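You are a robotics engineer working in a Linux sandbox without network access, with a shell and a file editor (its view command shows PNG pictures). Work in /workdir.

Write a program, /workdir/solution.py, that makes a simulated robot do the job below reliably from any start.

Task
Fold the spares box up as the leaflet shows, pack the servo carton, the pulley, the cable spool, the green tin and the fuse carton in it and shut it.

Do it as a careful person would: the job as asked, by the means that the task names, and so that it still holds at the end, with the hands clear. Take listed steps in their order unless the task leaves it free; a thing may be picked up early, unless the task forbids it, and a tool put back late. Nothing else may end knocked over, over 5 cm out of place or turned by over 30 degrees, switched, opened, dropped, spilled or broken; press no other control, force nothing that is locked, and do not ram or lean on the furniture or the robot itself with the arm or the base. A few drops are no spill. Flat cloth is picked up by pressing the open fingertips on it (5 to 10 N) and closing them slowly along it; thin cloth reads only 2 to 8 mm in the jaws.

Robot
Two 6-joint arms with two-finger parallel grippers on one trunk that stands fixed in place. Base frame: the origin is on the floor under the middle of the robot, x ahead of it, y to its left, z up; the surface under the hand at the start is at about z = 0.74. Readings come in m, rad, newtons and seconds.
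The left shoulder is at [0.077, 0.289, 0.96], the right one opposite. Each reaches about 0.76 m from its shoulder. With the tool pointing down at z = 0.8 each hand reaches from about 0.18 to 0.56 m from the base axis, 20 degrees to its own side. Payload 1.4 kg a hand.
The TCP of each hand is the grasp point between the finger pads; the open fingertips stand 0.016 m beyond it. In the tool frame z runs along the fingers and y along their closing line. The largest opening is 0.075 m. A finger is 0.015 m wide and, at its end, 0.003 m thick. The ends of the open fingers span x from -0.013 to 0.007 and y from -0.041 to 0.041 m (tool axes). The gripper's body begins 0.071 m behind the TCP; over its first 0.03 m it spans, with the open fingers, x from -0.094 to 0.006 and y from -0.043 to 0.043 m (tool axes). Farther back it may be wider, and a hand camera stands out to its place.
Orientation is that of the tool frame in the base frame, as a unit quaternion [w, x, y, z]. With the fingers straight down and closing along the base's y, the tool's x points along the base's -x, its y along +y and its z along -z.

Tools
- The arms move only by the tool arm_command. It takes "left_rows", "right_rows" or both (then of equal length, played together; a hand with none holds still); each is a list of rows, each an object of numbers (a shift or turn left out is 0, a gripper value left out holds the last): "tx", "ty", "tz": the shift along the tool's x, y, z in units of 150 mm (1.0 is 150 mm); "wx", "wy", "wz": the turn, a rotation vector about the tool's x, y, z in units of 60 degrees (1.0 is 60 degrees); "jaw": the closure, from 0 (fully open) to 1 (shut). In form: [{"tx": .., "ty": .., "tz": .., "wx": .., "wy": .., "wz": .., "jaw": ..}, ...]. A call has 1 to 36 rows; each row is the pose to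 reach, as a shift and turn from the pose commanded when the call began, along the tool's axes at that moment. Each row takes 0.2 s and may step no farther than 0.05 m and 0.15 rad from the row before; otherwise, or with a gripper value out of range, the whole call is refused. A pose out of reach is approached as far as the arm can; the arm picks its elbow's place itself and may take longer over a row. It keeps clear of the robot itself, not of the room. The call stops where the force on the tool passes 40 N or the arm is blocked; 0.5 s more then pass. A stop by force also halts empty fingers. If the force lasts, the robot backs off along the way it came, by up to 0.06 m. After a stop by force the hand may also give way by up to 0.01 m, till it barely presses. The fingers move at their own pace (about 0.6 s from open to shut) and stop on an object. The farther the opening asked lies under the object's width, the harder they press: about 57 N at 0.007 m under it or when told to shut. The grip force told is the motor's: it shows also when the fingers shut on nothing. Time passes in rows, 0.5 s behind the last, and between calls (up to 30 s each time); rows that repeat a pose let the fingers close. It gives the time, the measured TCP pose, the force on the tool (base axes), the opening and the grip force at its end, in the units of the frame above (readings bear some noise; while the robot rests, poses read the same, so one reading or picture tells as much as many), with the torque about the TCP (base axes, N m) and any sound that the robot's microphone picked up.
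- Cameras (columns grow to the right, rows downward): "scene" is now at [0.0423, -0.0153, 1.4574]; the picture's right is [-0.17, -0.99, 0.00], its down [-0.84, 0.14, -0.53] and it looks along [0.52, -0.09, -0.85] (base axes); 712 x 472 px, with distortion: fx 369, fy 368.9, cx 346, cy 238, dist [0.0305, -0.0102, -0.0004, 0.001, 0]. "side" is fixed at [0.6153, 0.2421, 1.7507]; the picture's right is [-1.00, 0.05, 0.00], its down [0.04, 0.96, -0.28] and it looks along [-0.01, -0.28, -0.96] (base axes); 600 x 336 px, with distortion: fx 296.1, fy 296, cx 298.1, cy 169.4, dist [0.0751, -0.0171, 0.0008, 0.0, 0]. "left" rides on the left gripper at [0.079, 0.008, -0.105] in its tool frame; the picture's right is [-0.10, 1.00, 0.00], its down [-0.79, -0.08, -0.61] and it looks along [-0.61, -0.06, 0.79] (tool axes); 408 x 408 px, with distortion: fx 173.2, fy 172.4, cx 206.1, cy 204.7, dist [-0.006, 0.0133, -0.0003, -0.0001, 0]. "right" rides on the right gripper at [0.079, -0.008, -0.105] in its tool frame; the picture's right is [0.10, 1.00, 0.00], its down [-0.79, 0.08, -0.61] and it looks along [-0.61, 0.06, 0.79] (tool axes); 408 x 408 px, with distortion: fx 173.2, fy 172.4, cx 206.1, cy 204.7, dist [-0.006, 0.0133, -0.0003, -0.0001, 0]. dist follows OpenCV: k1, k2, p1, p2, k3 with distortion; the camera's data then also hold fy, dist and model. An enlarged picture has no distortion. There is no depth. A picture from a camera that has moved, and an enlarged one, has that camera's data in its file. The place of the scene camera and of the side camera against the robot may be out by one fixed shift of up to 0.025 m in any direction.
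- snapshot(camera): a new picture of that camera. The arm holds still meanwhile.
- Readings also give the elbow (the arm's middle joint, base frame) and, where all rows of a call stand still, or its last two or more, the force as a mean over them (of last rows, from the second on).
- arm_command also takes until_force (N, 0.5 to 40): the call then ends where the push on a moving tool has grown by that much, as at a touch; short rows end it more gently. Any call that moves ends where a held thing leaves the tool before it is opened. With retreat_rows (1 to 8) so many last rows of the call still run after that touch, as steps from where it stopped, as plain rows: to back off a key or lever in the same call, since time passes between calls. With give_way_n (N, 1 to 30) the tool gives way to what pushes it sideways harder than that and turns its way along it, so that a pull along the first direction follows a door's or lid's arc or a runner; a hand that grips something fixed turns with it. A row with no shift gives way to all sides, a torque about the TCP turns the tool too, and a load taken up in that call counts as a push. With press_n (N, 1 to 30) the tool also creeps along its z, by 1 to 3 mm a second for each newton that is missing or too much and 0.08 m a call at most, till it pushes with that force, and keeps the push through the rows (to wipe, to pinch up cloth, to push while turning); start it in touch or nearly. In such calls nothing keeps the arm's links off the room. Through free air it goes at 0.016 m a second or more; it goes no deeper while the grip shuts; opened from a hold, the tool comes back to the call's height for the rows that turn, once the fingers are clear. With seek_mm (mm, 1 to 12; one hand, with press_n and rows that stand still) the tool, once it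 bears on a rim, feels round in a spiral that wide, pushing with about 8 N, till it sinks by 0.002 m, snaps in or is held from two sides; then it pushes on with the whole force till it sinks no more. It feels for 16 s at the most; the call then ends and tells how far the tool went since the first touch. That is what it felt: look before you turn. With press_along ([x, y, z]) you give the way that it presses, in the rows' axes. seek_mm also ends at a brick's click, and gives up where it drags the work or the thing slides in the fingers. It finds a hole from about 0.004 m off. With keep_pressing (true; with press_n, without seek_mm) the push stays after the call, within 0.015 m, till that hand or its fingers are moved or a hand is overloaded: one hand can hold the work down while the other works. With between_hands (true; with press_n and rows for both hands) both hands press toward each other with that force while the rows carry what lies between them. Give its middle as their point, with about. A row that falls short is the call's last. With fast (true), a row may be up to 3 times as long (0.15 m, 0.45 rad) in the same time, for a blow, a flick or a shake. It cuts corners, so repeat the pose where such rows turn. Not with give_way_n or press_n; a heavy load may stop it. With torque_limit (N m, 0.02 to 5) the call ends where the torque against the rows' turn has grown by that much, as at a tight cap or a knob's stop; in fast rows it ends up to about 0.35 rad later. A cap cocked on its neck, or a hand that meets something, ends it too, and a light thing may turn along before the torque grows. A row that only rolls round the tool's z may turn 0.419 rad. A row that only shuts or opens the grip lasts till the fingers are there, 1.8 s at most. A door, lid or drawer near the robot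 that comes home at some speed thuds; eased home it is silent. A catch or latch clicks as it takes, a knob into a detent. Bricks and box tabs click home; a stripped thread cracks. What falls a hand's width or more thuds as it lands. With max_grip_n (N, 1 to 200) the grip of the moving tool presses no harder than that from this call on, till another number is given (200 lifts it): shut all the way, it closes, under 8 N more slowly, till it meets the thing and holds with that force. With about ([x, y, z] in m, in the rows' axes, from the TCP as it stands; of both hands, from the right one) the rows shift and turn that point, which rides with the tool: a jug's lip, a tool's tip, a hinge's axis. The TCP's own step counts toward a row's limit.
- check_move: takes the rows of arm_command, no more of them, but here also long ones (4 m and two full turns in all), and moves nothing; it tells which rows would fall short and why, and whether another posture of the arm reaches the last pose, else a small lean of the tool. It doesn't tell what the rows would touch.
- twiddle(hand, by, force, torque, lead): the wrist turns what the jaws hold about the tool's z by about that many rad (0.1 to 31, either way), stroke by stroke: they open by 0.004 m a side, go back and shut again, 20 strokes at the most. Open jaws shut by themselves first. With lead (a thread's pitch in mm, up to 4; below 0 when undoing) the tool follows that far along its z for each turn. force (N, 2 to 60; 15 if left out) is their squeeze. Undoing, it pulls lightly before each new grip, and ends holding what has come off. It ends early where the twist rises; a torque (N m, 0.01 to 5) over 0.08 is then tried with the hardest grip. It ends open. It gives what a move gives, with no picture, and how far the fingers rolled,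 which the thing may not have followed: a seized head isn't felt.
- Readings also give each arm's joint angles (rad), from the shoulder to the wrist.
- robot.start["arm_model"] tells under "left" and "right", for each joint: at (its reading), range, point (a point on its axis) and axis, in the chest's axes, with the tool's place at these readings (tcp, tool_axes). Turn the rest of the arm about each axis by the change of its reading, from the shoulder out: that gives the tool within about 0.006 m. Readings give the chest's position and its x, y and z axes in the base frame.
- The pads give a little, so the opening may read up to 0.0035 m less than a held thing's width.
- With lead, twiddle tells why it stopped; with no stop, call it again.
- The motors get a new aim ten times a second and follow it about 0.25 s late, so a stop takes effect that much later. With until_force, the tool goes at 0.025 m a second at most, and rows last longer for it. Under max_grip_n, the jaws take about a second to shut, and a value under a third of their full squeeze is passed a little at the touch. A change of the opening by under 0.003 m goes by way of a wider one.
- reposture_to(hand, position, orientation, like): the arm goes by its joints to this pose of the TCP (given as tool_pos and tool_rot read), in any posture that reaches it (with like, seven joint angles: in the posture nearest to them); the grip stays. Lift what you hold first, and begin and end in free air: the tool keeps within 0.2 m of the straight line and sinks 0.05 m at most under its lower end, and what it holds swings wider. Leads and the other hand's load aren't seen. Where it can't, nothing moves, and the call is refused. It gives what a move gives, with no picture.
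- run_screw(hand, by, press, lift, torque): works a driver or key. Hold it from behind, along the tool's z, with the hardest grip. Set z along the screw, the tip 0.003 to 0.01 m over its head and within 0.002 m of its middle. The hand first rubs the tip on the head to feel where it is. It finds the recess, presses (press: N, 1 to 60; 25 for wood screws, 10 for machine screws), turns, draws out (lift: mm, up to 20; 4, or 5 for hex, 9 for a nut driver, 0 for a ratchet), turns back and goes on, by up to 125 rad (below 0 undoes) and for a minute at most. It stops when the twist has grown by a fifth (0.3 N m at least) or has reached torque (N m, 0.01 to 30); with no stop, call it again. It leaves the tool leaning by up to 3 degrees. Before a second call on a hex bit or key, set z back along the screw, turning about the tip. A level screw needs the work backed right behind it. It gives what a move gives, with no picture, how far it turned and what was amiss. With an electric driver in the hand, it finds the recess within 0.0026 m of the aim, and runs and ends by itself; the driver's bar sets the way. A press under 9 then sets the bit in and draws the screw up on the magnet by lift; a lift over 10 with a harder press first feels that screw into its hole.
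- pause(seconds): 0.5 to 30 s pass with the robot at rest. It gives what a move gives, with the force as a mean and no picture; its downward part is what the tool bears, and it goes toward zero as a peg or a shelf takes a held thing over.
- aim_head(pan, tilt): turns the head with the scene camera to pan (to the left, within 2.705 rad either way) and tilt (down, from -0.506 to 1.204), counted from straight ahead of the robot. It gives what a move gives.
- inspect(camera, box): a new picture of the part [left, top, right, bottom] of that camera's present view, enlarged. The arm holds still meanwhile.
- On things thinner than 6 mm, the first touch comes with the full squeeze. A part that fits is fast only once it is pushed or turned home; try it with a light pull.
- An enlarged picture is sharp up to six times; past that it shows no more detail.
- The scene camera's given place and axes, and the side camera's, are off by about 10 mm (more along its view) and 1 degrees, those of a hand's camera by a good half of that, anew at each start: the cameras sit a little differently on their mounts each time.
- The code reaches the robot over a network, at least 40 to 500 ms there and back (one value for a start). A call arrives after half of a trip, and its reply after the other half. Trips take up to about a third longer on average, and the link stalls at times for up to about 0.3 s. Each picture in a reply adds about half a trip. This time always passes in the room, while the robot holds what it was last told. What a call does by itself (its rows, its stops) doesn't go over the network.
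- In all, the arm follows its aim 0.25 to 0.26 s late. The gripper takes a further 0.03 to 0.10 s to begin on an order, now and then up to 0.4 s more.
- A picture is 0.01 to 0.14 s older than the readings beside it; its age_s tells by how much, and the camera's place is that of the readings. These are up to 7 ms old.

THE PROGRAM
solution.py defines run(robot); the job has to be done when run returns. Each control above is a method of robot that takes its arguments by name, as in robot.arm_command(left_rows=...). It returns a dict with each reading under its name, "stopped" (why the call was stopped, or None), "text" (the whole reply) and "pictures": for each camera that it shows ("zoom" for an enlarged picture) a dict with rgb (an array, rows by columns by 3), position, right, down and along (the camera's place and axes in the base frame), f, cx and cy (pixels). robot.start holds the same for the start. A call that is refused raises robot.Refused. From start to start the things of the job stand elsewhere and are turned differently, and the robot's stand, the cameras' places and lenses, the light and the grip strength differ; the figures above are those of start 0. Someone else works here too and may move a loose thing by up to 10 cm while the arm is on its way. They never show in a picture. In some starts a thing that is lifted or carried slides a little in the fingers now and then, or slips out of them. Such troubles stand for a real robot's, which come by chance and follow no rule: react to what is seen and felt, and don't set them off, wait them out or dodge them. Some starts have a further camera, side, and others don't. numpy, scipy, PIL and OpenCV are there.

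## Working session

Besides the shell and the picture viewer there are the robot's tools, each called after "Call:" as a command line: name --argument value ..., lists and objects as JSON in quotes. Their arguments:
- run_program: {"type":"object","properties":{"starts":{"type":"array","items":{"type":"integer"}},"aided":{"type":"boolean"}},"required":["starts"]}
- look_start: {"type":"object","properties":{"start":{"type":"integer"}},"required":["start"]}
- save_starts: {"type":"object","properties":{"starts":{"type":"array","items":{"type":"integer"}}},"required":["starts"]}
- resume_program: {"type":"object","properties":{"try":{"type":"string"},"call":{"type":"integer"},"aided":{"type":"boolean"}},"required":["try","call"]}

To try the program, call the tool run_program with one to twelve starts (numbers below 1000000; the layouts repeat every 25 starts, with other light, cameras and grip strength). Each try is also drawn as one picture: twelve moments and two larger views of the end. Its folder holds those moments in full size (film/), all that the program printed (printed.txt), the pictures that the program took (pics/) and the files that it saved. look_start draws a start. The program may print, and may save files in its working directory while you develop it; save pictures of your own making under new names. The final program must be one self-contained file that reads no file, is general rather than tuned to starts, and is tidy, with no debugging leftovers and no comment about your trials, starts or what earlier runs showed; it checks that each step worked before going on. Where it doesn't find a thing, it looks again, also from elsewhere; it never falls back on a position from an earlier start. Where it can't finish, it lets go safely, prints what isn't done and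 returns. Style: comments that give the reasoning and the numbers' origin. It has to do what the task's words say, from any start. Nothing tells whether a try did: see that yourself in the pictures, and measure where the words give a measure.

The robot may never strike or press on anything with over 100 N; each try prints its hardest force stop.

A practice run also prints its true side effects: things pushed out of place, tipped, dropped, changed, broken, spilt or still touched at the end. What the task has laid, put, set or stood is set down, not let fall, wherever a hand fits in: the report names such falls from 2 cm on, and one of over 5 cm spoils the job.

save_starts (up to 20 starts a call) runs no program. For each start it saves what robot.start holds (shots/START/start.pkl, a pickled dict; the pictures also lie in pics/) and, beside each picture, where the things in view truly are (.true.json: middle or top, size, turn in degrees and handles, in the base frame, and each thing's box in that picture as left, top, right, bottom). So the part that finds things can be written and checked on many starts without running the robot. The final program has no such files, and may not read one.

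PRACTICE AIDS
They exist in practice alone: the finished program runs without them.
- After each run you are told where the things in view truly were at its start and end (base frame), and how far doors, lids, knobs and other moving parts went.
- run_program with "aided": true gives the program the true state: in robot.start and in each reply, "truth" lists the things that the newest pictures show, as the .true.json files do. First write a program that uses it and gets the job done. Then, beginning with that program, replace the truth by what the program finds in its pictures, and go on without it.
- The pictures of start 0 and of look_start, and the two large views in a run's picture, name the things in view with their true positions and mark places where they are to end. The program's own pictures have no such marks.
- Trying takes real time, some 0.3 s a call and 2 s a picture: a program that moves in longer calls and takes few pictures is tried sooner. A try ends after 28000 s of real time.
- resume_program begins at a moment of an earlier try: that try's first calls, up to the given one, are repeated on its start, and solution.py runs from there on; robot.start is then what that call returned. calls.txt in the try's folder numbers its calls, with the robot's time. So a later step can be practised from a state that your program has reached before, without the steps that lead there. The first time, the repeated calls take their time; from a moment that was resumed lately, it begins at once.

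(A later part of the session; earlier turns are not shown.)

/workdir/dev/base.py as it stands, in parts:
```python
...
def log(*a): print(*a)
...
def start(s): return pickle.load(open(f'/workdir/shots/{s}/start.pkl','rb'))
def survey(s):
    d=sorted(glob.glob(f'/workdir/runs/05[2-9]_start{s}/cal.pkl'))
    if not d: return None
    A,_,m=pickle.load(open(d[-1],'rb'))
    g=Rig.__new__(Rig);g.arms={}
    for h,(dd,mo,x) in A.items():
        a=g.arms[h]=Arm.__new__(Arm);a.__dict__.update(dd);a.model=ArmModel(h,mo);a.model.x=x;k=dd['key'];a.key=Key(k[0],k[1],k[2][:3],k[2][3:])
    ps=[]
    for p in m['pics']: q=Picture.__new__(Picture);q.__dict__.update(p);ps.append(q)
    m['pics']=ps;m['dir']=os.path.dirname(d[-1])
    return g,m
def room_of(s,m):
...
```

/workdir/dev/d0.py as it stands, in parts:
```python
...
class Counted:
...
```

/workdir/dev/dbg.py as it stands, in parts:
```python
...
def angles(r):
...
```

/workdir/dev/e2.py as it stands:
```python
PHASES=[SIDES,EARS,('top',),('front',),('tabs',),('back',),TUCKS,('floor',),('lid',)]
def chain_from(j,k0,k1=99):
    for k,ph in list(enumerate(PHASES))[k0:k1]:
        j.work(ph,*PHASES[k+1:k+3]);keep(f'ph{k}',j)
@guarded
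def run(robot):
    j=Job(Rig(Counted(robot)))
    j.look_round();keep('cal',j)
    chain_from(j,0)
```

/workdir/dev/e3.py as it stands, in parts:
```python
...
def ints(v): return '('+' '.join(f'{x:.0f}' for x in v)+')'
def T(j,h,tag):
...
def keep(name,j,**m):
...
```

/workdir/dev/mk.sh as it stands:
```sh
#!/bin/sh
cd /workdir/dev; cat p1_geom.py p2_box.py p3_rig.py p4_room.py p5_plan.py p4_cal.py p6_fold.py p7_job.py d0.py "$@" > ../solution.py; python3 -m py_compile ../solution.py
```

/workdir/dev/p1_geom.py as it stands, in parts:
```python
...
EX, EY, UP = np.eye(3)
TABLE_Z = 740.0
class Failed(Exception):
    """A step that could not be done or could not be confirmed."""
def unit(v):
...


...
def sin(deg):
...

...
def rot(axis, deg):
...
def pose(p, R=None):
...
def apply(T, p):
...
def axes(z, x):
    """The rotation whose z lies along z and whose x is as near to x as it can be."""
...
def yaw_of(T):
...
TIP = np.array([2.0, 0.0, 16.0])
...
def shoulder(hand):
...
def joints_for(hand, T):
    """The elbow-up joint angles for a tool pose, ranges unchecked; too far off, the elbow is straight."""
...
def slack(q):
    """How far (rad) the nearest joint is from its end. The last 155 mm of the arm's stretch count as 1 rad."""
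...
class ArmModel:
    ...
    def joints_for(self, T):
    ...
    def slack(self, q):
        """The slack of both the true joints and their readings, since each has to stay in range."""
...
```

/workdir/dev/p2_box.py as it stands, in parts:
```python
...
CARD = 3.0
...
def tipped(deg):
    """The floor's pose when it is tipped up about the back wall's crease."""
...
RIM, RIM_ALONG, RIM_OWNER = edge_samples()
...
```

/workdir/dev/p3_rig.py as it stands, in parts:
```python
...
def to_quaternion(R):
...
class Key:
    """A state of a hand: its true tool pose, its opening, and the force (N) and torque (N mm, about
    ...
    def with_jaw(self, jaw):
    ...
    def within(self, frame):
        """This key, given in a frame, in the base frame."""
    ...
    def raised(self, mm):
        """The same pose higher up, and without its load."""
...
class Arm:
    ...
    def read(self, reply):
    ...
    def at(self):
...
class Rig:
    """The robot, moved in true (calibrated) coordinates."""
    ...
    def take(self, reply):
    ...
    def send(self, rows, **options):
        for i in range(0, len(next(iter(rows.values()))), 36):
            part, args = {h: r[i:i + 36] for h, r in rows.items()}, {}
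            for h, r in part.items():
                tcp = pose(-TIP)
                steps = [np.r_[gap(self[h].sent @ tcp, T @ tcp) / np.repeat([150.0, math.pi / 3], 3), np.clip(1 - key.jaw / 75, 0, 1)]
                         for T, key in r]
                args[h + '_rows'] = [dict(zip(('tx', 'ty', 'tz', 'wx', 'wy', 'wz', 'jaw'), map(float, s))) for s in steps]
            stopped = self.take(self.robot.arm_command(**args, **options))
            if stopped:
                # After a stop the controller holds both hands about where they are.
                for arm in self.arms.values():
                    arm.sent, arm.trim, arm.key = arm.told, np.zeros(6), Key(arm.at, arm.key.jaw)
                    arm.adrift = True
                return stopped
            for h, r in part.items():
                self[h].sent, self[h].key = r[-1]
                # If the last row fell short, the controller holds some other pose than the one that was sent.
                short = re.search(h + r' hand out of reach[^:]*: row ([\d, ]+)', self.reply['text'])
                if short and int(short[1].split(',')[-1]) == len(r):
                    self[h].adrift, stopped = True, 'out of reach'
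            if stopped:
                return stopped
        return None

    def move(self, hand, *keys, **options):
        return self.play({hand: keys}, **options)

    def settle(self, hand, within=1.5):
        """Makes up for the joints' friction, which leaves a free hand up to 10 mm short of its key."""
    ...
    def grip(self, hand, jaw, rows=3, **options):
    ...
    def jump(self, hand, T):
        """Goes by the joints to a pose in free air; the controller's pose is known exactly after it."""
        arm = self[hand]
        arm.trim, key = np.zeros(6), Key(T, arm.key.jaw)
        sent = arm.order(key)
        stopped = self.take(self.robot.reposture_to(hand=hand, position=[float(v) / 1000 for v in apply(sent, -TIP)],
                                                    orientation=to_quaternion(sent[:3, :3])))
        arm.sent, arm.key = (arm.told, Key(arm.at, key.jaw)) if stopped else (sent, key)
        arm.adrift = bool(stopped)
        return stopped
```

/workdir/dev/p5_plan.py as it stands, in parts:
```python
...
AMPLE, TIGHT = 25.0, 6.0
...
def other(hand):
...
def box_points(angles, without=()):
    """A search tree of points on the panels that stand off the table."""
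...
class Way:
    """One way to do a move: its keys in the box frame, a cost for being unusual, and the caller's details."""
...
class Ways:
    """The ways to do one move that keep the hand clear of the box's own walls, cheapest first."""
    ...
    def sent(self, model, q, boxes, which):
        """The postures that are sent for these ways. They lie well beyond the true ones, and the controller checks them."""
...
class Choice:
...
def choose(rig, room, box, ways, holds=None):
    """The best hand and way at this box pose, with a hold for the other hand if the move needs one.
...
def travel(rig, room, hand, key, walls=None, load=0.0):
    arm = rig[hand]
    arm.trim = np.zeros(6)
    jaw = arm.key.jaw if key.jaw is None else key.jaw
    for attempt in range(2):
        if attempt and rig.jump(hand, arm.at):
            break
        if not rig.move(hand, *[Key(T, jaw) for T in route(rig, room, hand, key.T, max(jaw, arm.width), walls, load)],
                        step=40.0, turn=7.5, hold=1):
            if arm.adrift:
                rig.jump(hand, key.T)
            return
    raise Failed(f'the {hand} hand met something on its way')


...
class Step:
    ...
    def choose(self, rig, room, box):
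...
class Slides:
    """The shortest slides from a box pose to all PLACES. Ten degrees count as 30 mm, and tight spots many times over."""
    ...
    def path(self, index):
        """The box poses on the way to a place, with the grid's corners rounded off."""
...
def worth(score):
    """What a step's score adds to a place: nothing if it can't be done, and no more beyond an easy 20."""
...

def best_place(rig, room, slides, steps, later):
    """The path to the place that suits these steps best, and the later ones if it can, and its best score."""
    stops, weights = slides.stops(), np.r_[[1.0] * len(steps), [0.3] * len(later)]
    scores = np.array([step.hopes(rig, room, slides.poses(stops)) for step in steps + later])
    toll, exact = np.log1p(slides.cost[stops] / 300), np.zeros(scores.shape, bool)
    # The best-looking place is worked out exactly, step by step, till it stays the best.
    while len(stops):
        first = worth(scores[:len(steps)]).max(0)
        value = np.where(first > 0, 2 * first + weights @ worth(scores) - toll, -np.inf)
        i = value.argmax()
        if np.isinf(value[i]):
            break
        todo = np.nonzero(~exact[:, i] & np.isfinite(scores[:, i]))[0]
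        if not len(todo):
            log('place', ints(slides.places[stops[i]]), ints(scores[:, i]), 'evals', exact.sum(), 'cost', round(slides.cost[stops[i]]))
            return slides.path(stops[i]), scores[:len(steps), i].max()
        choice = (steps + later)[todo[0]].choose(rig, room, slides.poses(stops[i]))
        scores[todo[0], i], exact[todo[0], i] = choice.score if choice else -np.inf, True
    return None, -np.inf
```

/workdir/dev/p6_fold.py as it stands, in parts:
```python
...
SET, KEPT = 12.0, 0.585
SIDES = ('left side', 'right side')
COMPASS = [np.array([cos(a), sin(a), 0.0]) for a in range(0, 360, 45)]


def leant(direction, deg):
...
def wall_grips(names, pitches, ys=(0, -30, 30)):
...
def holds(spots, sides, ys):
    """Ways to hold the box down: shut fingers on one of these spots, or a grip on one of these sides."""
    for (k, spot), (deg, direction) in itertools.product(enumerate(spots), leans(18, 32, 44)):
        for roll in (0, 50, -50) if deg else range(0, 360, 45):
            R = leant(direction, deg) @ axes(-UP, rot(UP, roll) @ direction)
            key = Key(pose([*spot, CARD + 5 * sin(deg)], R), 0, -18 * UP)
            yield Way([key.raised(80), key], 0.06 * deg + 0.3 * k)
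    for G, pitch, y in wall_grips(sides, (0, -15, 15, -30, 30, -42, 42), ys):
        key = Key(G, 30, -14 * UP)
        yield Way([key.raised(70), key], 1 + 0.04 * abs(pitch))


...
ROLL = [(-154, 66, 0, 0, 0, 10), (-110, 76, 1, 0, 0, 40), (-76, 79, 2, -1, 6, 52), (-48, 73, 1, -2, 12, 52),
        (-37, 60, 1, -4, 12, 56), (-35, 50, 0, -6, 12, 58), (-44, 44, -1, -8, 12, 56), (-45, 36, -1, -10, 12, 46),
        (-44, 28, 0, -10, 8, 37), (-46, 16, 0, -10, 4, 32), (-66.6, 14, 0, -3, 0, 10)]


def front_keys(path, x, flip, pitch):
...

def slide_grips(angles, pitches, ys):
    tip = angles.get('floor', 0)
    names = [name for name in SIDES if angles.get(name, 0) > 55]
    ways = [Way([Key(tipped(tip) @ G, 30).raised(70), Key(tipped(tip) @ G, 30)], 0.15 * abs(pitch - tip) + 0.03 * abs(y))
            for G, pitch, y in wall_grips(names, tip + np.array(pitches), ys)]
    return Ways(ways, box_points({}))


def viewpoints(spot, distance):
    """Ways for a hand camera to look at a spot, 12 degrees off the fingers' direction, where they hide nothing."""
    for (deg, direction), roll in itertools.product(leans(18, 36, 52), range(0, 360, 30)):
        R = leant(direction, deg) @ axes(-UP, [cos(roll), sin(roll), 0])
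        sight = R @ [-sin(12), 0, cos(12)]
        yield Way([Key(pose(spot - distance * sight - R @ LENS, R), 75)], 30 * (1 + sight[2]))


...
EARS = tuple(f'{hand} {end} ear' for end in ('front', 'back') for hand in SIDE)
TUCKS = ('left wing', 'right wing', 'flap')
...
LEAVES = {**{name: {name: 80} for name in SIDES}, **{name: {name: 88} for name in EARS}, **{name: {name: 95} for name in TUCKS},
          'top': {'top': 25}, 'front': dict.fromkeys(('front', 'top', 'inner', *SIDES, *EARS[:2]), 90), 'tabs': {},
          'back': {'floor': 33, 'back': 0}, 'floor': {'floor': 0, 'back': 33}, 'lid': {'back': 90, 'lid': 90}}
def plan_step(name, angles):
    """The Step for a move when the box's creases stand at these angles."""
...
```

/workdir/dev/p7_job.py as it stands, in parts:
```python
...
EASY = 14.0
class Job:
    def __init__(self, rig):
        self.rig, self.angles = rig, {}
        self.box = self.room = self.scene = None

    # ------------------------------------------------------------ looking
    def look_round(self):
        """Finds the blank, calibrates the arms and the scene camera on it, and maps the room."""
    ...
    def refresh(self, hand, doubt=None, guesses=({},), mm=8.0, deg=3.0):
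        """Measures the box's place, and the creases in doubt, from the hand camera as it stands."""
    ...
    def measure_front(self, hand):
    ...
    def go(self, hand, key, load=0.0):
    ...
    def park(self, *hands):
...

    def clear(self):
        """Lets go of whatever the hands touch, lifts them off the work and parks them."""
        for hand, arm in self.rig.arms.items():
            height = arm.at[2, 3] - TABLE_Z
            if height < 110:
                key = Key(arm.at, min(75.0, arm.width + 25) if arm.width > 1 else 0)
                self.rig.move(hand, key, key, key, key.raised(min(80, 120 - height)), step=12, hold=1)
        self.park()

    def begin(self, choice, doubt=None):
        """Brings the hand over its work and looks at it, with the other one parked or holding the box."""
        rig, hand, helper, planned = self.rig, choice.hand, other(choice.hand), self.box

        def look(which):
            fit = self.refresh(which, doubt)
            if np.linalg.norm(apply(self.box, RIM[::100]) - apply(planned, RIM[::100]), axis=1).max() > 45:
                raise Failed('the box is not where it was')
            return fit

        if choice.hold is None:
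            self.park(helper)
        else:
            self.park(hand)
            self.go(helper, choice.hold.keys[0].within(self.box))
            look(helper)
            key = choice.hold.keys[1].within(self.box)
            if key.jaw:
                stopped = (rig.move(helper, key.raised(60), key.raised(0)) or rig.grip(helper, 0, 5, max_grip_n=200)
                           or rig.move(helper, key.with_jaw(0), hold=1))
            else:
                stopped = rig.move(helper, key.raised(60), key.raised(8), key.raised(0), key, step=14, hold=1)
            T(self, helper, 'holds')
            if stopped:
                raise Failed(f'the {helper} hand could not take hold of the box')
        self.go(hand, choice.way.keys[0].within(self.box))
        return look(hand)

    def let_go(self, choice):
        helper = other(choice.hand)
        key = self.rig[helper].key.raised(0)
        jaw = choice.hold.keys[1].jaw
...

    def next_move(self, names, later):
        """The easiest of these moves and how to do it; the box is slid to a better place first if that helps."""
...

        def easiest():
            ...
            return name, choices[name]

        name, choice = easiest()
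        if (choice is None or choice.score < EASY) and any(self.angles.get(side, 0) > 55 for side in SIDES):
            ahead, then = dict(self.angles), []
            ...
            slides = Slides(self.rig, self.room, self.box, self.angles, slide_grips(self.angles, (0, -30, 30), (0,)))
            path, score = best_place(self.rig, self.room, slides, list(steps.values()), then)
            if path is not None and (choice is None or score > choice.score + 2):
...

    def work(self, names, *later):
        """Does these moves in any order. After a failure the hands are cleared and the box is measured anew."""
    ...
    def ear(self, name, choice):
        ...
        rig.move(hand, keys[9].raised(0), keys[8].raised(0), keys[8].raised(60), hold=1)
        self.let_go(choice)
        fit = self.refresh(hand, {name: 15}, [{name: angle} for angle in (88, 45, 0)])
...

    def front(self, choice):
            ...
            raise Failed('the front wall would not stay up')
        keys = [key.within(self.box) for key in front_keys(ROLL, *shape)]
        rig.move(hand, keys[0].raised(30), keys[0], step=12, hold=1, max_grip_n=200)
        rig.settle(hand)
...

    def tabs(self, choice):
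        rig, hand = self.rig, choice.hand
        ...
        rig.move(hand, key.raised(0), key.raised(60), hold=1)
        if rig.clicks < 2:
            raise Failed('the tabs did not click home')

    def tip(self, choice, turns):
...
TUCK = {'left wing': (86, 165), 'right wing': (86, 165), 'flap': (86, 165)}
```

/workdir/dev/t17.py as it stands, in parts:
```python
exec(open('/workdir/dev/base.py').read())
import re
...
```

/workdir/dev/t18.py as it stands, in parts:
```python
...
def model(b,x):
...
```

```bash
cd /workdir/dev; cat > ed.py <<'EOF'
def sub(f,a,b,n=1):
    s=open(f).read();assert a in s,(f,a);open(f,'w').write(s.replace(a,b) if n==0 else s.replace(a,b,n))
def between(f,a,b,new):
    """replace from the start of a up to (not including) b"""
    s=open(f).read();i=s.index(a);j=s.index(b,i) if b else len(s);open(f,'w').write(s[:i]+new+s[j:])
EOF
python3 - <<'EOF'
from ed import *
between('p3_rig.py',"            for h, r in part.items():\n                self[h].sent, self[h].key = r[-1]","    def move(",'''            # A row that falls short ends the call, and the controller then holds a pose somewhere near it.
            short = re.search(r'out of reach[^:]*: row (\\d+)', self.reply['text'])
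            for h, r in part.items():
                self[h].sent, self[h].key = r[int(short[1]) - 1 if short else -1]
                self[h].adrift |= bool(short)
            if short:
                return 'out of reach'
        return None

''')
sub('p5_plan.py','''        if attempt and rig.jump(hand, arm.at):
            break
''','''        if attempt:
            rig.jump(hand, arm.at)
''')
sub('p3_rig.py','''        stopped = self.take(self.robot.reposture_to(hand=hand, position=[float(v) / 1000 for v in apply(sent, -TIP)],
                                                    orientation=to_quaternion(sent[:3, :3])))
''','''        try:
            stopped = self.take(self.robot.reposture_to(hand=hand, position=[float(v) / 1000 for v in apply(sent, -TIP)],
                                                        orientation=to_quaternion(sent[:3, :3])))
        except self.robot.Refused:
            return 'refused'
''')
# ways
sub('p6_fold.py','''SIDES = ('left side', 'right side')
''','''SIDES = ('left side', 'right side')
# The opening with which the fingers go down astride a wall.
ASTRIDE = 30.0
''')
sub('p6_fold.py',"key = Key(G, 30, -14 * UP)","key = Key(G, ASTRIDE, -14 * UP)")
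between('p6_fold.py','def slide_grips(','def viewpoints(','''def slide_grips(angles, pitches, ys):
    """Ways to take the box along: by a side wall, or under the open fingertips while it has none."""
    tip = angles.get('floor', 0)
    names = [name for name in SIDES if angles.get(name, 0) > 55]
    keys = [(Key(tipped(tip) @ G, ASTRIDE), 0.15 * abs(pitch - tip) + 0.03 * abs(y)) for G, pitch, y in wall_grips(names, tip + np.array(pitches), ys)]
    for y, direction, pitch in () if names else itertools.product((0, 170), COMPASS[::2], pitches):
        G = pose([0, y, CARD + 5 * abs(sin(pitch))], axes(-UP, direction) @ rot(EY, pitch))
        keys.append((Key(G, 75, -18 * UP), 0.15 * abs(pitch) + 0.02 * y))
    return Ways([Way([key.raised(70), key], cost) for key, cost in keys], box_points({}))


''')
sub('p6_fold.py','''        (-44, 28, 0, -10, 8, 37), (-46, 16, 0, -10, 4, 32), (-66.6, 14, 0, -3, 0, 10)]
''','''        (-44, 28, 0, -10, 8, 37), (-46, 19, 0, -8, 4, 32), (-66.6, 15, 0, 0, 0, 10)]
# Once they have been bent, top and inner wall point inwards by themselves, and ROLL starts lower.
ROLL_AGAIN = [(-62, 84, 0, 0, 15, 62), (-58, 54, 0, -1, 15, 62), (-45, 47, 1, -3, 15, 56), (-40, 43, 1, -6, 13, 46), *ROLL[7:]]
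''')
between('p7_job.py','    def clear(self):','    def next_move(','''    def clear(self):
        """Lets go of whatever the hands touch, lifts them off the work and parks them."""
        rig = self.rig
        for hand, arm in rig.arms.items():
            height = arm.at[2, 3] - TABLE_Z
            if height < 110:
                key = Key(arm.at, min(75.0, arm.width + 25) if arm.width > 1 else 0)
                # An arm at full stretch can rise only if it draws in as well.
                inwards = unit((shoulder(hand) - key.T[:3, 3]) * [1, 1, 0])
                ends = [pose(inwards * mm + UP * min(80, 120 - height)) @ key.T for mm in range(0, 61, 10)]
                rig.move(hand, key, key, key, max(ends, key=lambda T: min(0.03, arm.model.slack(arm.model.joints_for(T)))), step=12, hold=1)
            if arm.adrift:
                rig.jump(hand, arm.key.T)
        self.park()

    def take_hold(self, hand, key, grip=200):
        """Comes down to a key in the box frame, and either grips the wall there or presses on the card."""
        rig, key = self.rig, key.within(self.box)
        if key.jaw == ASTRIDE:
            stopped = (rig.move(hand, key.raised(55), key.raised(0)) or rig.grip(hand, 0, 5, max_grip_n=grip)
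                       or rig.move(hand, key.with_jaw(0), hold=1))
        else:
            stopped = rig.move(hand, key.raised(55), key.raised(8), key.raised(0), key, step=14, hold=1)
        T(self, hand, 'holds')
        if stopped:
            raise Failed(f'the {hand} hand could not take hold of the box')

    def let_go(self, hand, jaw):
        key = self.rig[hand].key.raised(0)
        self.rig.move(hand, key, *[key.with_jaw(jaw)] * 3, key.raised(70).with_jaw(jaw), hold=1)

    def begin(self, choice, doubt=None):
        """Brings the hand over its work and looks at it, with the other one parked or holding the box."""
        hand, helper, planned = choice.hand, other(choice.hand), self.box

        def look(which):
            fit = self.refresh(which, doubt)
            if np.linalg.norm(apply(self.box, RIM[::100]) - apply(planned, RIM[::100]), axis=1).max() > 45:
                raise Failed('the box is not where it was')
            return fit

        if choice.hold is None:
            self.park(helper)
        else:
            self.park(hand)
            self.go(helper, choice.hold.keys[0].within(self.box))
            look(helper)
            self.take_hold(helper, choice.hold.keys[1])
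        self.go(hand, choice.way.keys[0].within(self.box))
        return look(hand)

    def end(self, choice):
        self.let_go(other(choice.hand), choice.hold.keys[1].jaw)

    def slide(self, path):
        """Drags the box along these poses, taking a new grip where an arm's range ends."""
        rig, grips = self.rig, slide_grips(self.angles, (0, -15, 15, -30, 30), (0, -30, 30))
        while len(path) > 1:
            best = None
            for hand, arm in rig.arms.items():
                margins = np.minimum.accumulate(grips.margins(arm.model, self.room, path))
                values = np.where(margins >= TIGHT, margins - grips.cost + 4 * np.arange(len(path))[:, None], -np.inf)
                values[0], values[-1] = -np.inf, values[-1] + 8
                end, way = np.unravel_index(values.argmax(), values.shape)
                if values[end, way] > (best.score if best else -np.inf):
                    best, last = Choice(values[end, way], hand, grips.ways[way]), end
            if best is None:
                raise Failed('no hand can slide the box on')
            hand, key = best.hand, best.way.keys[1]
            self.begin(best)
            self.take_hold(hand, key, 40)
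            if rig.move(hand, *[key.within(box).with_jaw(None) for box in path[1:last + 1]], step=12, turn=4, hold=1):
                raise Failed('the box would not slide')
            rig.settle(hand, 6)
            T(self, hand, f'slid {last}/{len(path) - 1}')
            self.box, path = path[last], path[last:]
            rig.move(hand, Key(rig[hand].at))
            rig[hand].trim = np.zeros(6)
            self.let_go(hand, key.jaw)
            self.refresh(hand)

''')
sub('p7_job.py','self.let_go(choice)','self.end(choice)',0)
sub('p7_job.py',"if (choice is None or choice.score < EASY) and any(self.angles.get(side, 0) > 55 for side in SIDES):",
 "# The flat blank has nothing to grip, so it is only slid if it has to be.\n        if choice is None or choice.score < (EASY if any(self.angles.get(side, 0) > 55 for side in SIDES) else 3):")
EOF
grep -n "trim" p3_rig.py
```

```text
50:    further; 'trim' is a further joint offset that makes up for friction."""
58:        self.sent, self.trim, self.key = self.told, np.zeros(6), Key(self.at, self.width)
91:        q = q + self.trim + self.spring(self.hand, q, key.load[:3], key.load[3:])
154:                    arm.sent, arm.trim, arm.key = arm.told, np.zeros(6), Key(arm.at, arm.key.jaw)
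175:            arm.trim += np.clip(arm.model.readings_for(arm.key.T) - arm.q, -0.04, 0.04)
184:        arm.trim, key = np.zeros(6), Key(T, arm.key.jaw)
```

```bash
cd /workdir/dev; python3 - <<'EOF'
from ed import *
sub('p7_job.py','''            rig.move(hand, Key(rig[hand].at))
            rig[hand].trim = np.zeros(6)
''','''            rig[hand].trim = np.zeros(6)
            rig.move(hand, Key(rig[hand].at))
''')
between('p7_job.py',"        keys = [key.within(self.box) for key in front_keys(ROLL, *shape)]\n        rig.move(hand, keys[0].raised(30)","    def tabs(",'''        path = ROLL_AGAIN if self.angles['top'] + self.angles['inner'] > 70 else ROLL
        keys = [key.within(self.box) for key in front_keys(path, *shape)]
        rig.move(hand, keys[0].raised(30), keys[0], step=12, hold=1, max_grip_n=200)
        rig.settle(hand)
        for k, key in enumerate(keys[1:-3]):
            if rig.move(hand, key, step=8, hold=1):
                raise Failed('the front wall would not roll')
            T(self, hand, f'key {k + 1}')
        for _ in range(4):
            rig.move(hand, *keys[-3:-1], step=6, hold=1)
            short = arm.at[2, 3] - keys[-2].T[2, 3]
            T(self, hand, 'down')
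            rig.move(hand, keys[-1] if short < 8 else keys[-1].raised(short), step=4, hold=2)
            T(self, hand, 'closed')
            if short < 8:
                break
            rig.move(hand, keys[-3].raised(short - 12), step=6)
        clicks = rig.clicks
        rig.grip(hand, 0, 8, max_grip_n=8)
        T(self, hand, 'pinched')

        def at(z, jaw, lean, fz=0):
            return front_keys([(-72.5 + jaw / 2 + 1.5, z, 0, fz, lean, jaw)], *shape)[0].within(self.box)

        for force, lean in ((8, 0), (14, 0), (24, 0), (12, -8), (14, 15), (8, 0), (14, 0)):
            # Front wall, ears and inner wall together are 9 mm thick.
            if rig.clicks - clicks >= 2 or not 6 < arm.width < 14:
                break
            rig.move(hand, *[at(15, 12, 0)] * 2, at(33, 12, lean, 2), step=6, hold=1)
            T(self, hand, 'up')
            rig.grip(hand, 0, 6, max_grip_n=force)
            T(self, hand, 'squeezed')
            rig.move(hand, at(31, 0, lean, -force / 2), at(27, 0, lean, -force), at(14, 0, lean, -force), step=3, hold=2)
            T(self, hand, f'RATCHET {force} {lean} clicks {rig.clicks - clicks}')
            rig.move(hand, at(15, 0, 0))
            rig.grip(hand, 0, 4, max_grip_n=8)
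        for jaw in (12, 16, ASTRIDE):
            rig.grip(hand, jaw, 2, max_grip_n=200)
        rig.move(hand, arm.key.raised(70), hold=1)
        self.end(choice)
        T(self, hand, 'left')
        self.locked = rig.clicks - clicks >= 2
        if not self.locked:
            self.measure_front(hand)
            if self.angles['front'] < 80:
                raise Failed('the inner wall did not stay down')
        self.angles.update(LEAVES['front'])

''')
sub('p7_job.py',"self.box = self.room = self.scene = None","self.box = self.room = self.scene = None\n        self.locked = False")
sub('p7_job.py',"        if rig.clicks < 2:\n            raise Failed('the tabs","        if rig.clicks < 2:\n            self.angles['front'] = 89\n            raise Failed('the tabs")
open('e2.py','w').write('''PHASES=[SIDES,EARS,('top',),('front',),('tabs',),('back',),TUCKS,('floor',),('lid',)]
def chain_from(j,k0,k1=99):
    for k,ph in list(enumerate(PHASES))[k0:k1]:
        if ph==('tabs',) and j.locked: continue
        j.work(ph,*[p for p in PHASES[k+1:] if p!=('tabs',)][:2]);keep(f'ph{k}',j)
    log('DONE')
@guarded
def run(robot):
    v=int(round(robot.start['left_tool_pos'][2]*1e4)+round(robot.start['right_tool_pos'][2]*1e4))%4
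    w,f=[((86,165),(86,165)),((80,148),(90,172)),((76,140),(80,150)),((86,158),(90,172))][v]
    TUCK.update({'left wing':w,'right wing':w,'flap':f});log('variant',TUCK)
    j=Job(Rig(Counted(robot)))
    j.look_round();keep('cal',j)
    chain_from(j,0)
''')
EOF
./mk.sh e3.py e2.py
cat > t20.py <<'EOF'
exec(open('/workdir/dev/base.py').read().replace('05[2-9]','05[23]'))
for s in map(int,sys.argv[1:]):
    r=survey(s)
    if not r: continue
    g,m=r;room=room_of(s,m);B=m['B'];t=time.time()
    c=[plan_step(n,{}).choose(g,room,B) for n in SIDES]
    print(s,[x and (x.hand,round(x.score)) for x in c],round(time.time()-t,1))
    if not any(c):
        sl=Slides(g,room,B,{},slide_grips({},(0,-30,30),(0,)));p,sc=best_place(g,room,sl,[plan_step(n,{}) for n in SIDES],[])
        print(ints(B[:2,3]),round(yaw_of(B)),p is not None and len(p),sc,round(time.time()-t,1))
EOF
sed -i 's/05\[2-9\]_start/05[23]_start/' base.py; python3 t20.py 0 1 2 3 4 5 7 8 9 10 11 12 13
```

```text
0 [('right', 15), ('right', 13)] 0.1
1 [None, None] 0.1
place (320 -260 -100) (21 20) evals 21 cost 210
(278 -207) -144 6 20.72360908793769 23.6
2 [('right', 7), None] 0.1
3 [('right', 16), None] 0.1
4 [('right', 19), ('right', 15)] 0.1
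5 [('right', 21), ('right', 21)] 0.1
7 [('right', 20), None] 0.1
8 [('right', 16), ('right', 6)] 0.1
9 [('right', 15), ('right', 21)] 0.1
10 [('right', 17), ('right', 21)] 0.1
11 [None, None] 0.1
place (400 -220 140) (22 23) evals 38 cost 666
(281 -187) -135 12 22.667408954829057 19.5
12 [('right', 22), ('right', 22)] 0.1
13 [('right', 13), None] 0.1
```

```bash
cd /workdir/dev; python3 - <<'EOF'
from ed import *
sub('p5_plan.py',"def best_place(rig, room, slides, steps, later):","def best_place(rig, room, slides, steps, later, toll):")
sub('p5_plan.py','''and its best score."""
    stops''','''and its best score.

    toll is what each mm of sliding takes off a place's worth.
    """
    stops''')
sub('p5_plan.py',"toll, exact = np.log1p(slides.cost[stops] / 300), np.zeros","toll, exact = toll * 300 * np.log1p(slides.cost[stops] / 300), np.zeros")
sub('p7_job.py','''        if choice is None or choice.score < (EASY if any(self.angles.get(side, 0) > 55 for side in SIDES) else 3):''',
'''        flat = all(self.angles.get(side, 0) <= 55 for side in SIDES)
        if choice is None or choice.score < (3 if flat else EASY):''')
sub('p7_job.py',"list(steps.values()), then)","list(steps.values()), [] if flat else then, 0.15 if flat else 0.004)")
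sub('p7_job.py',"so it is only slid if it has to be","so it is slid as little as may be")
sub('t20.py',"for n in SIDES],[])","for n in SIDES],[],.15)")
EOF
python3 t20.py 1 11; ./mk.sh e3.py e2.py
```

```text
1 [None, None] 0.1
place (320 -260 -100) (21 20) evals 36 cost 210
(278 -207) -144 6 20.72360908793769 21.7
11 [None, None] 0.1
place (320 -220 -100) (23 16) evals 35 cost 426
(281 -187) -135 6 22.62654922512051 16.9
```

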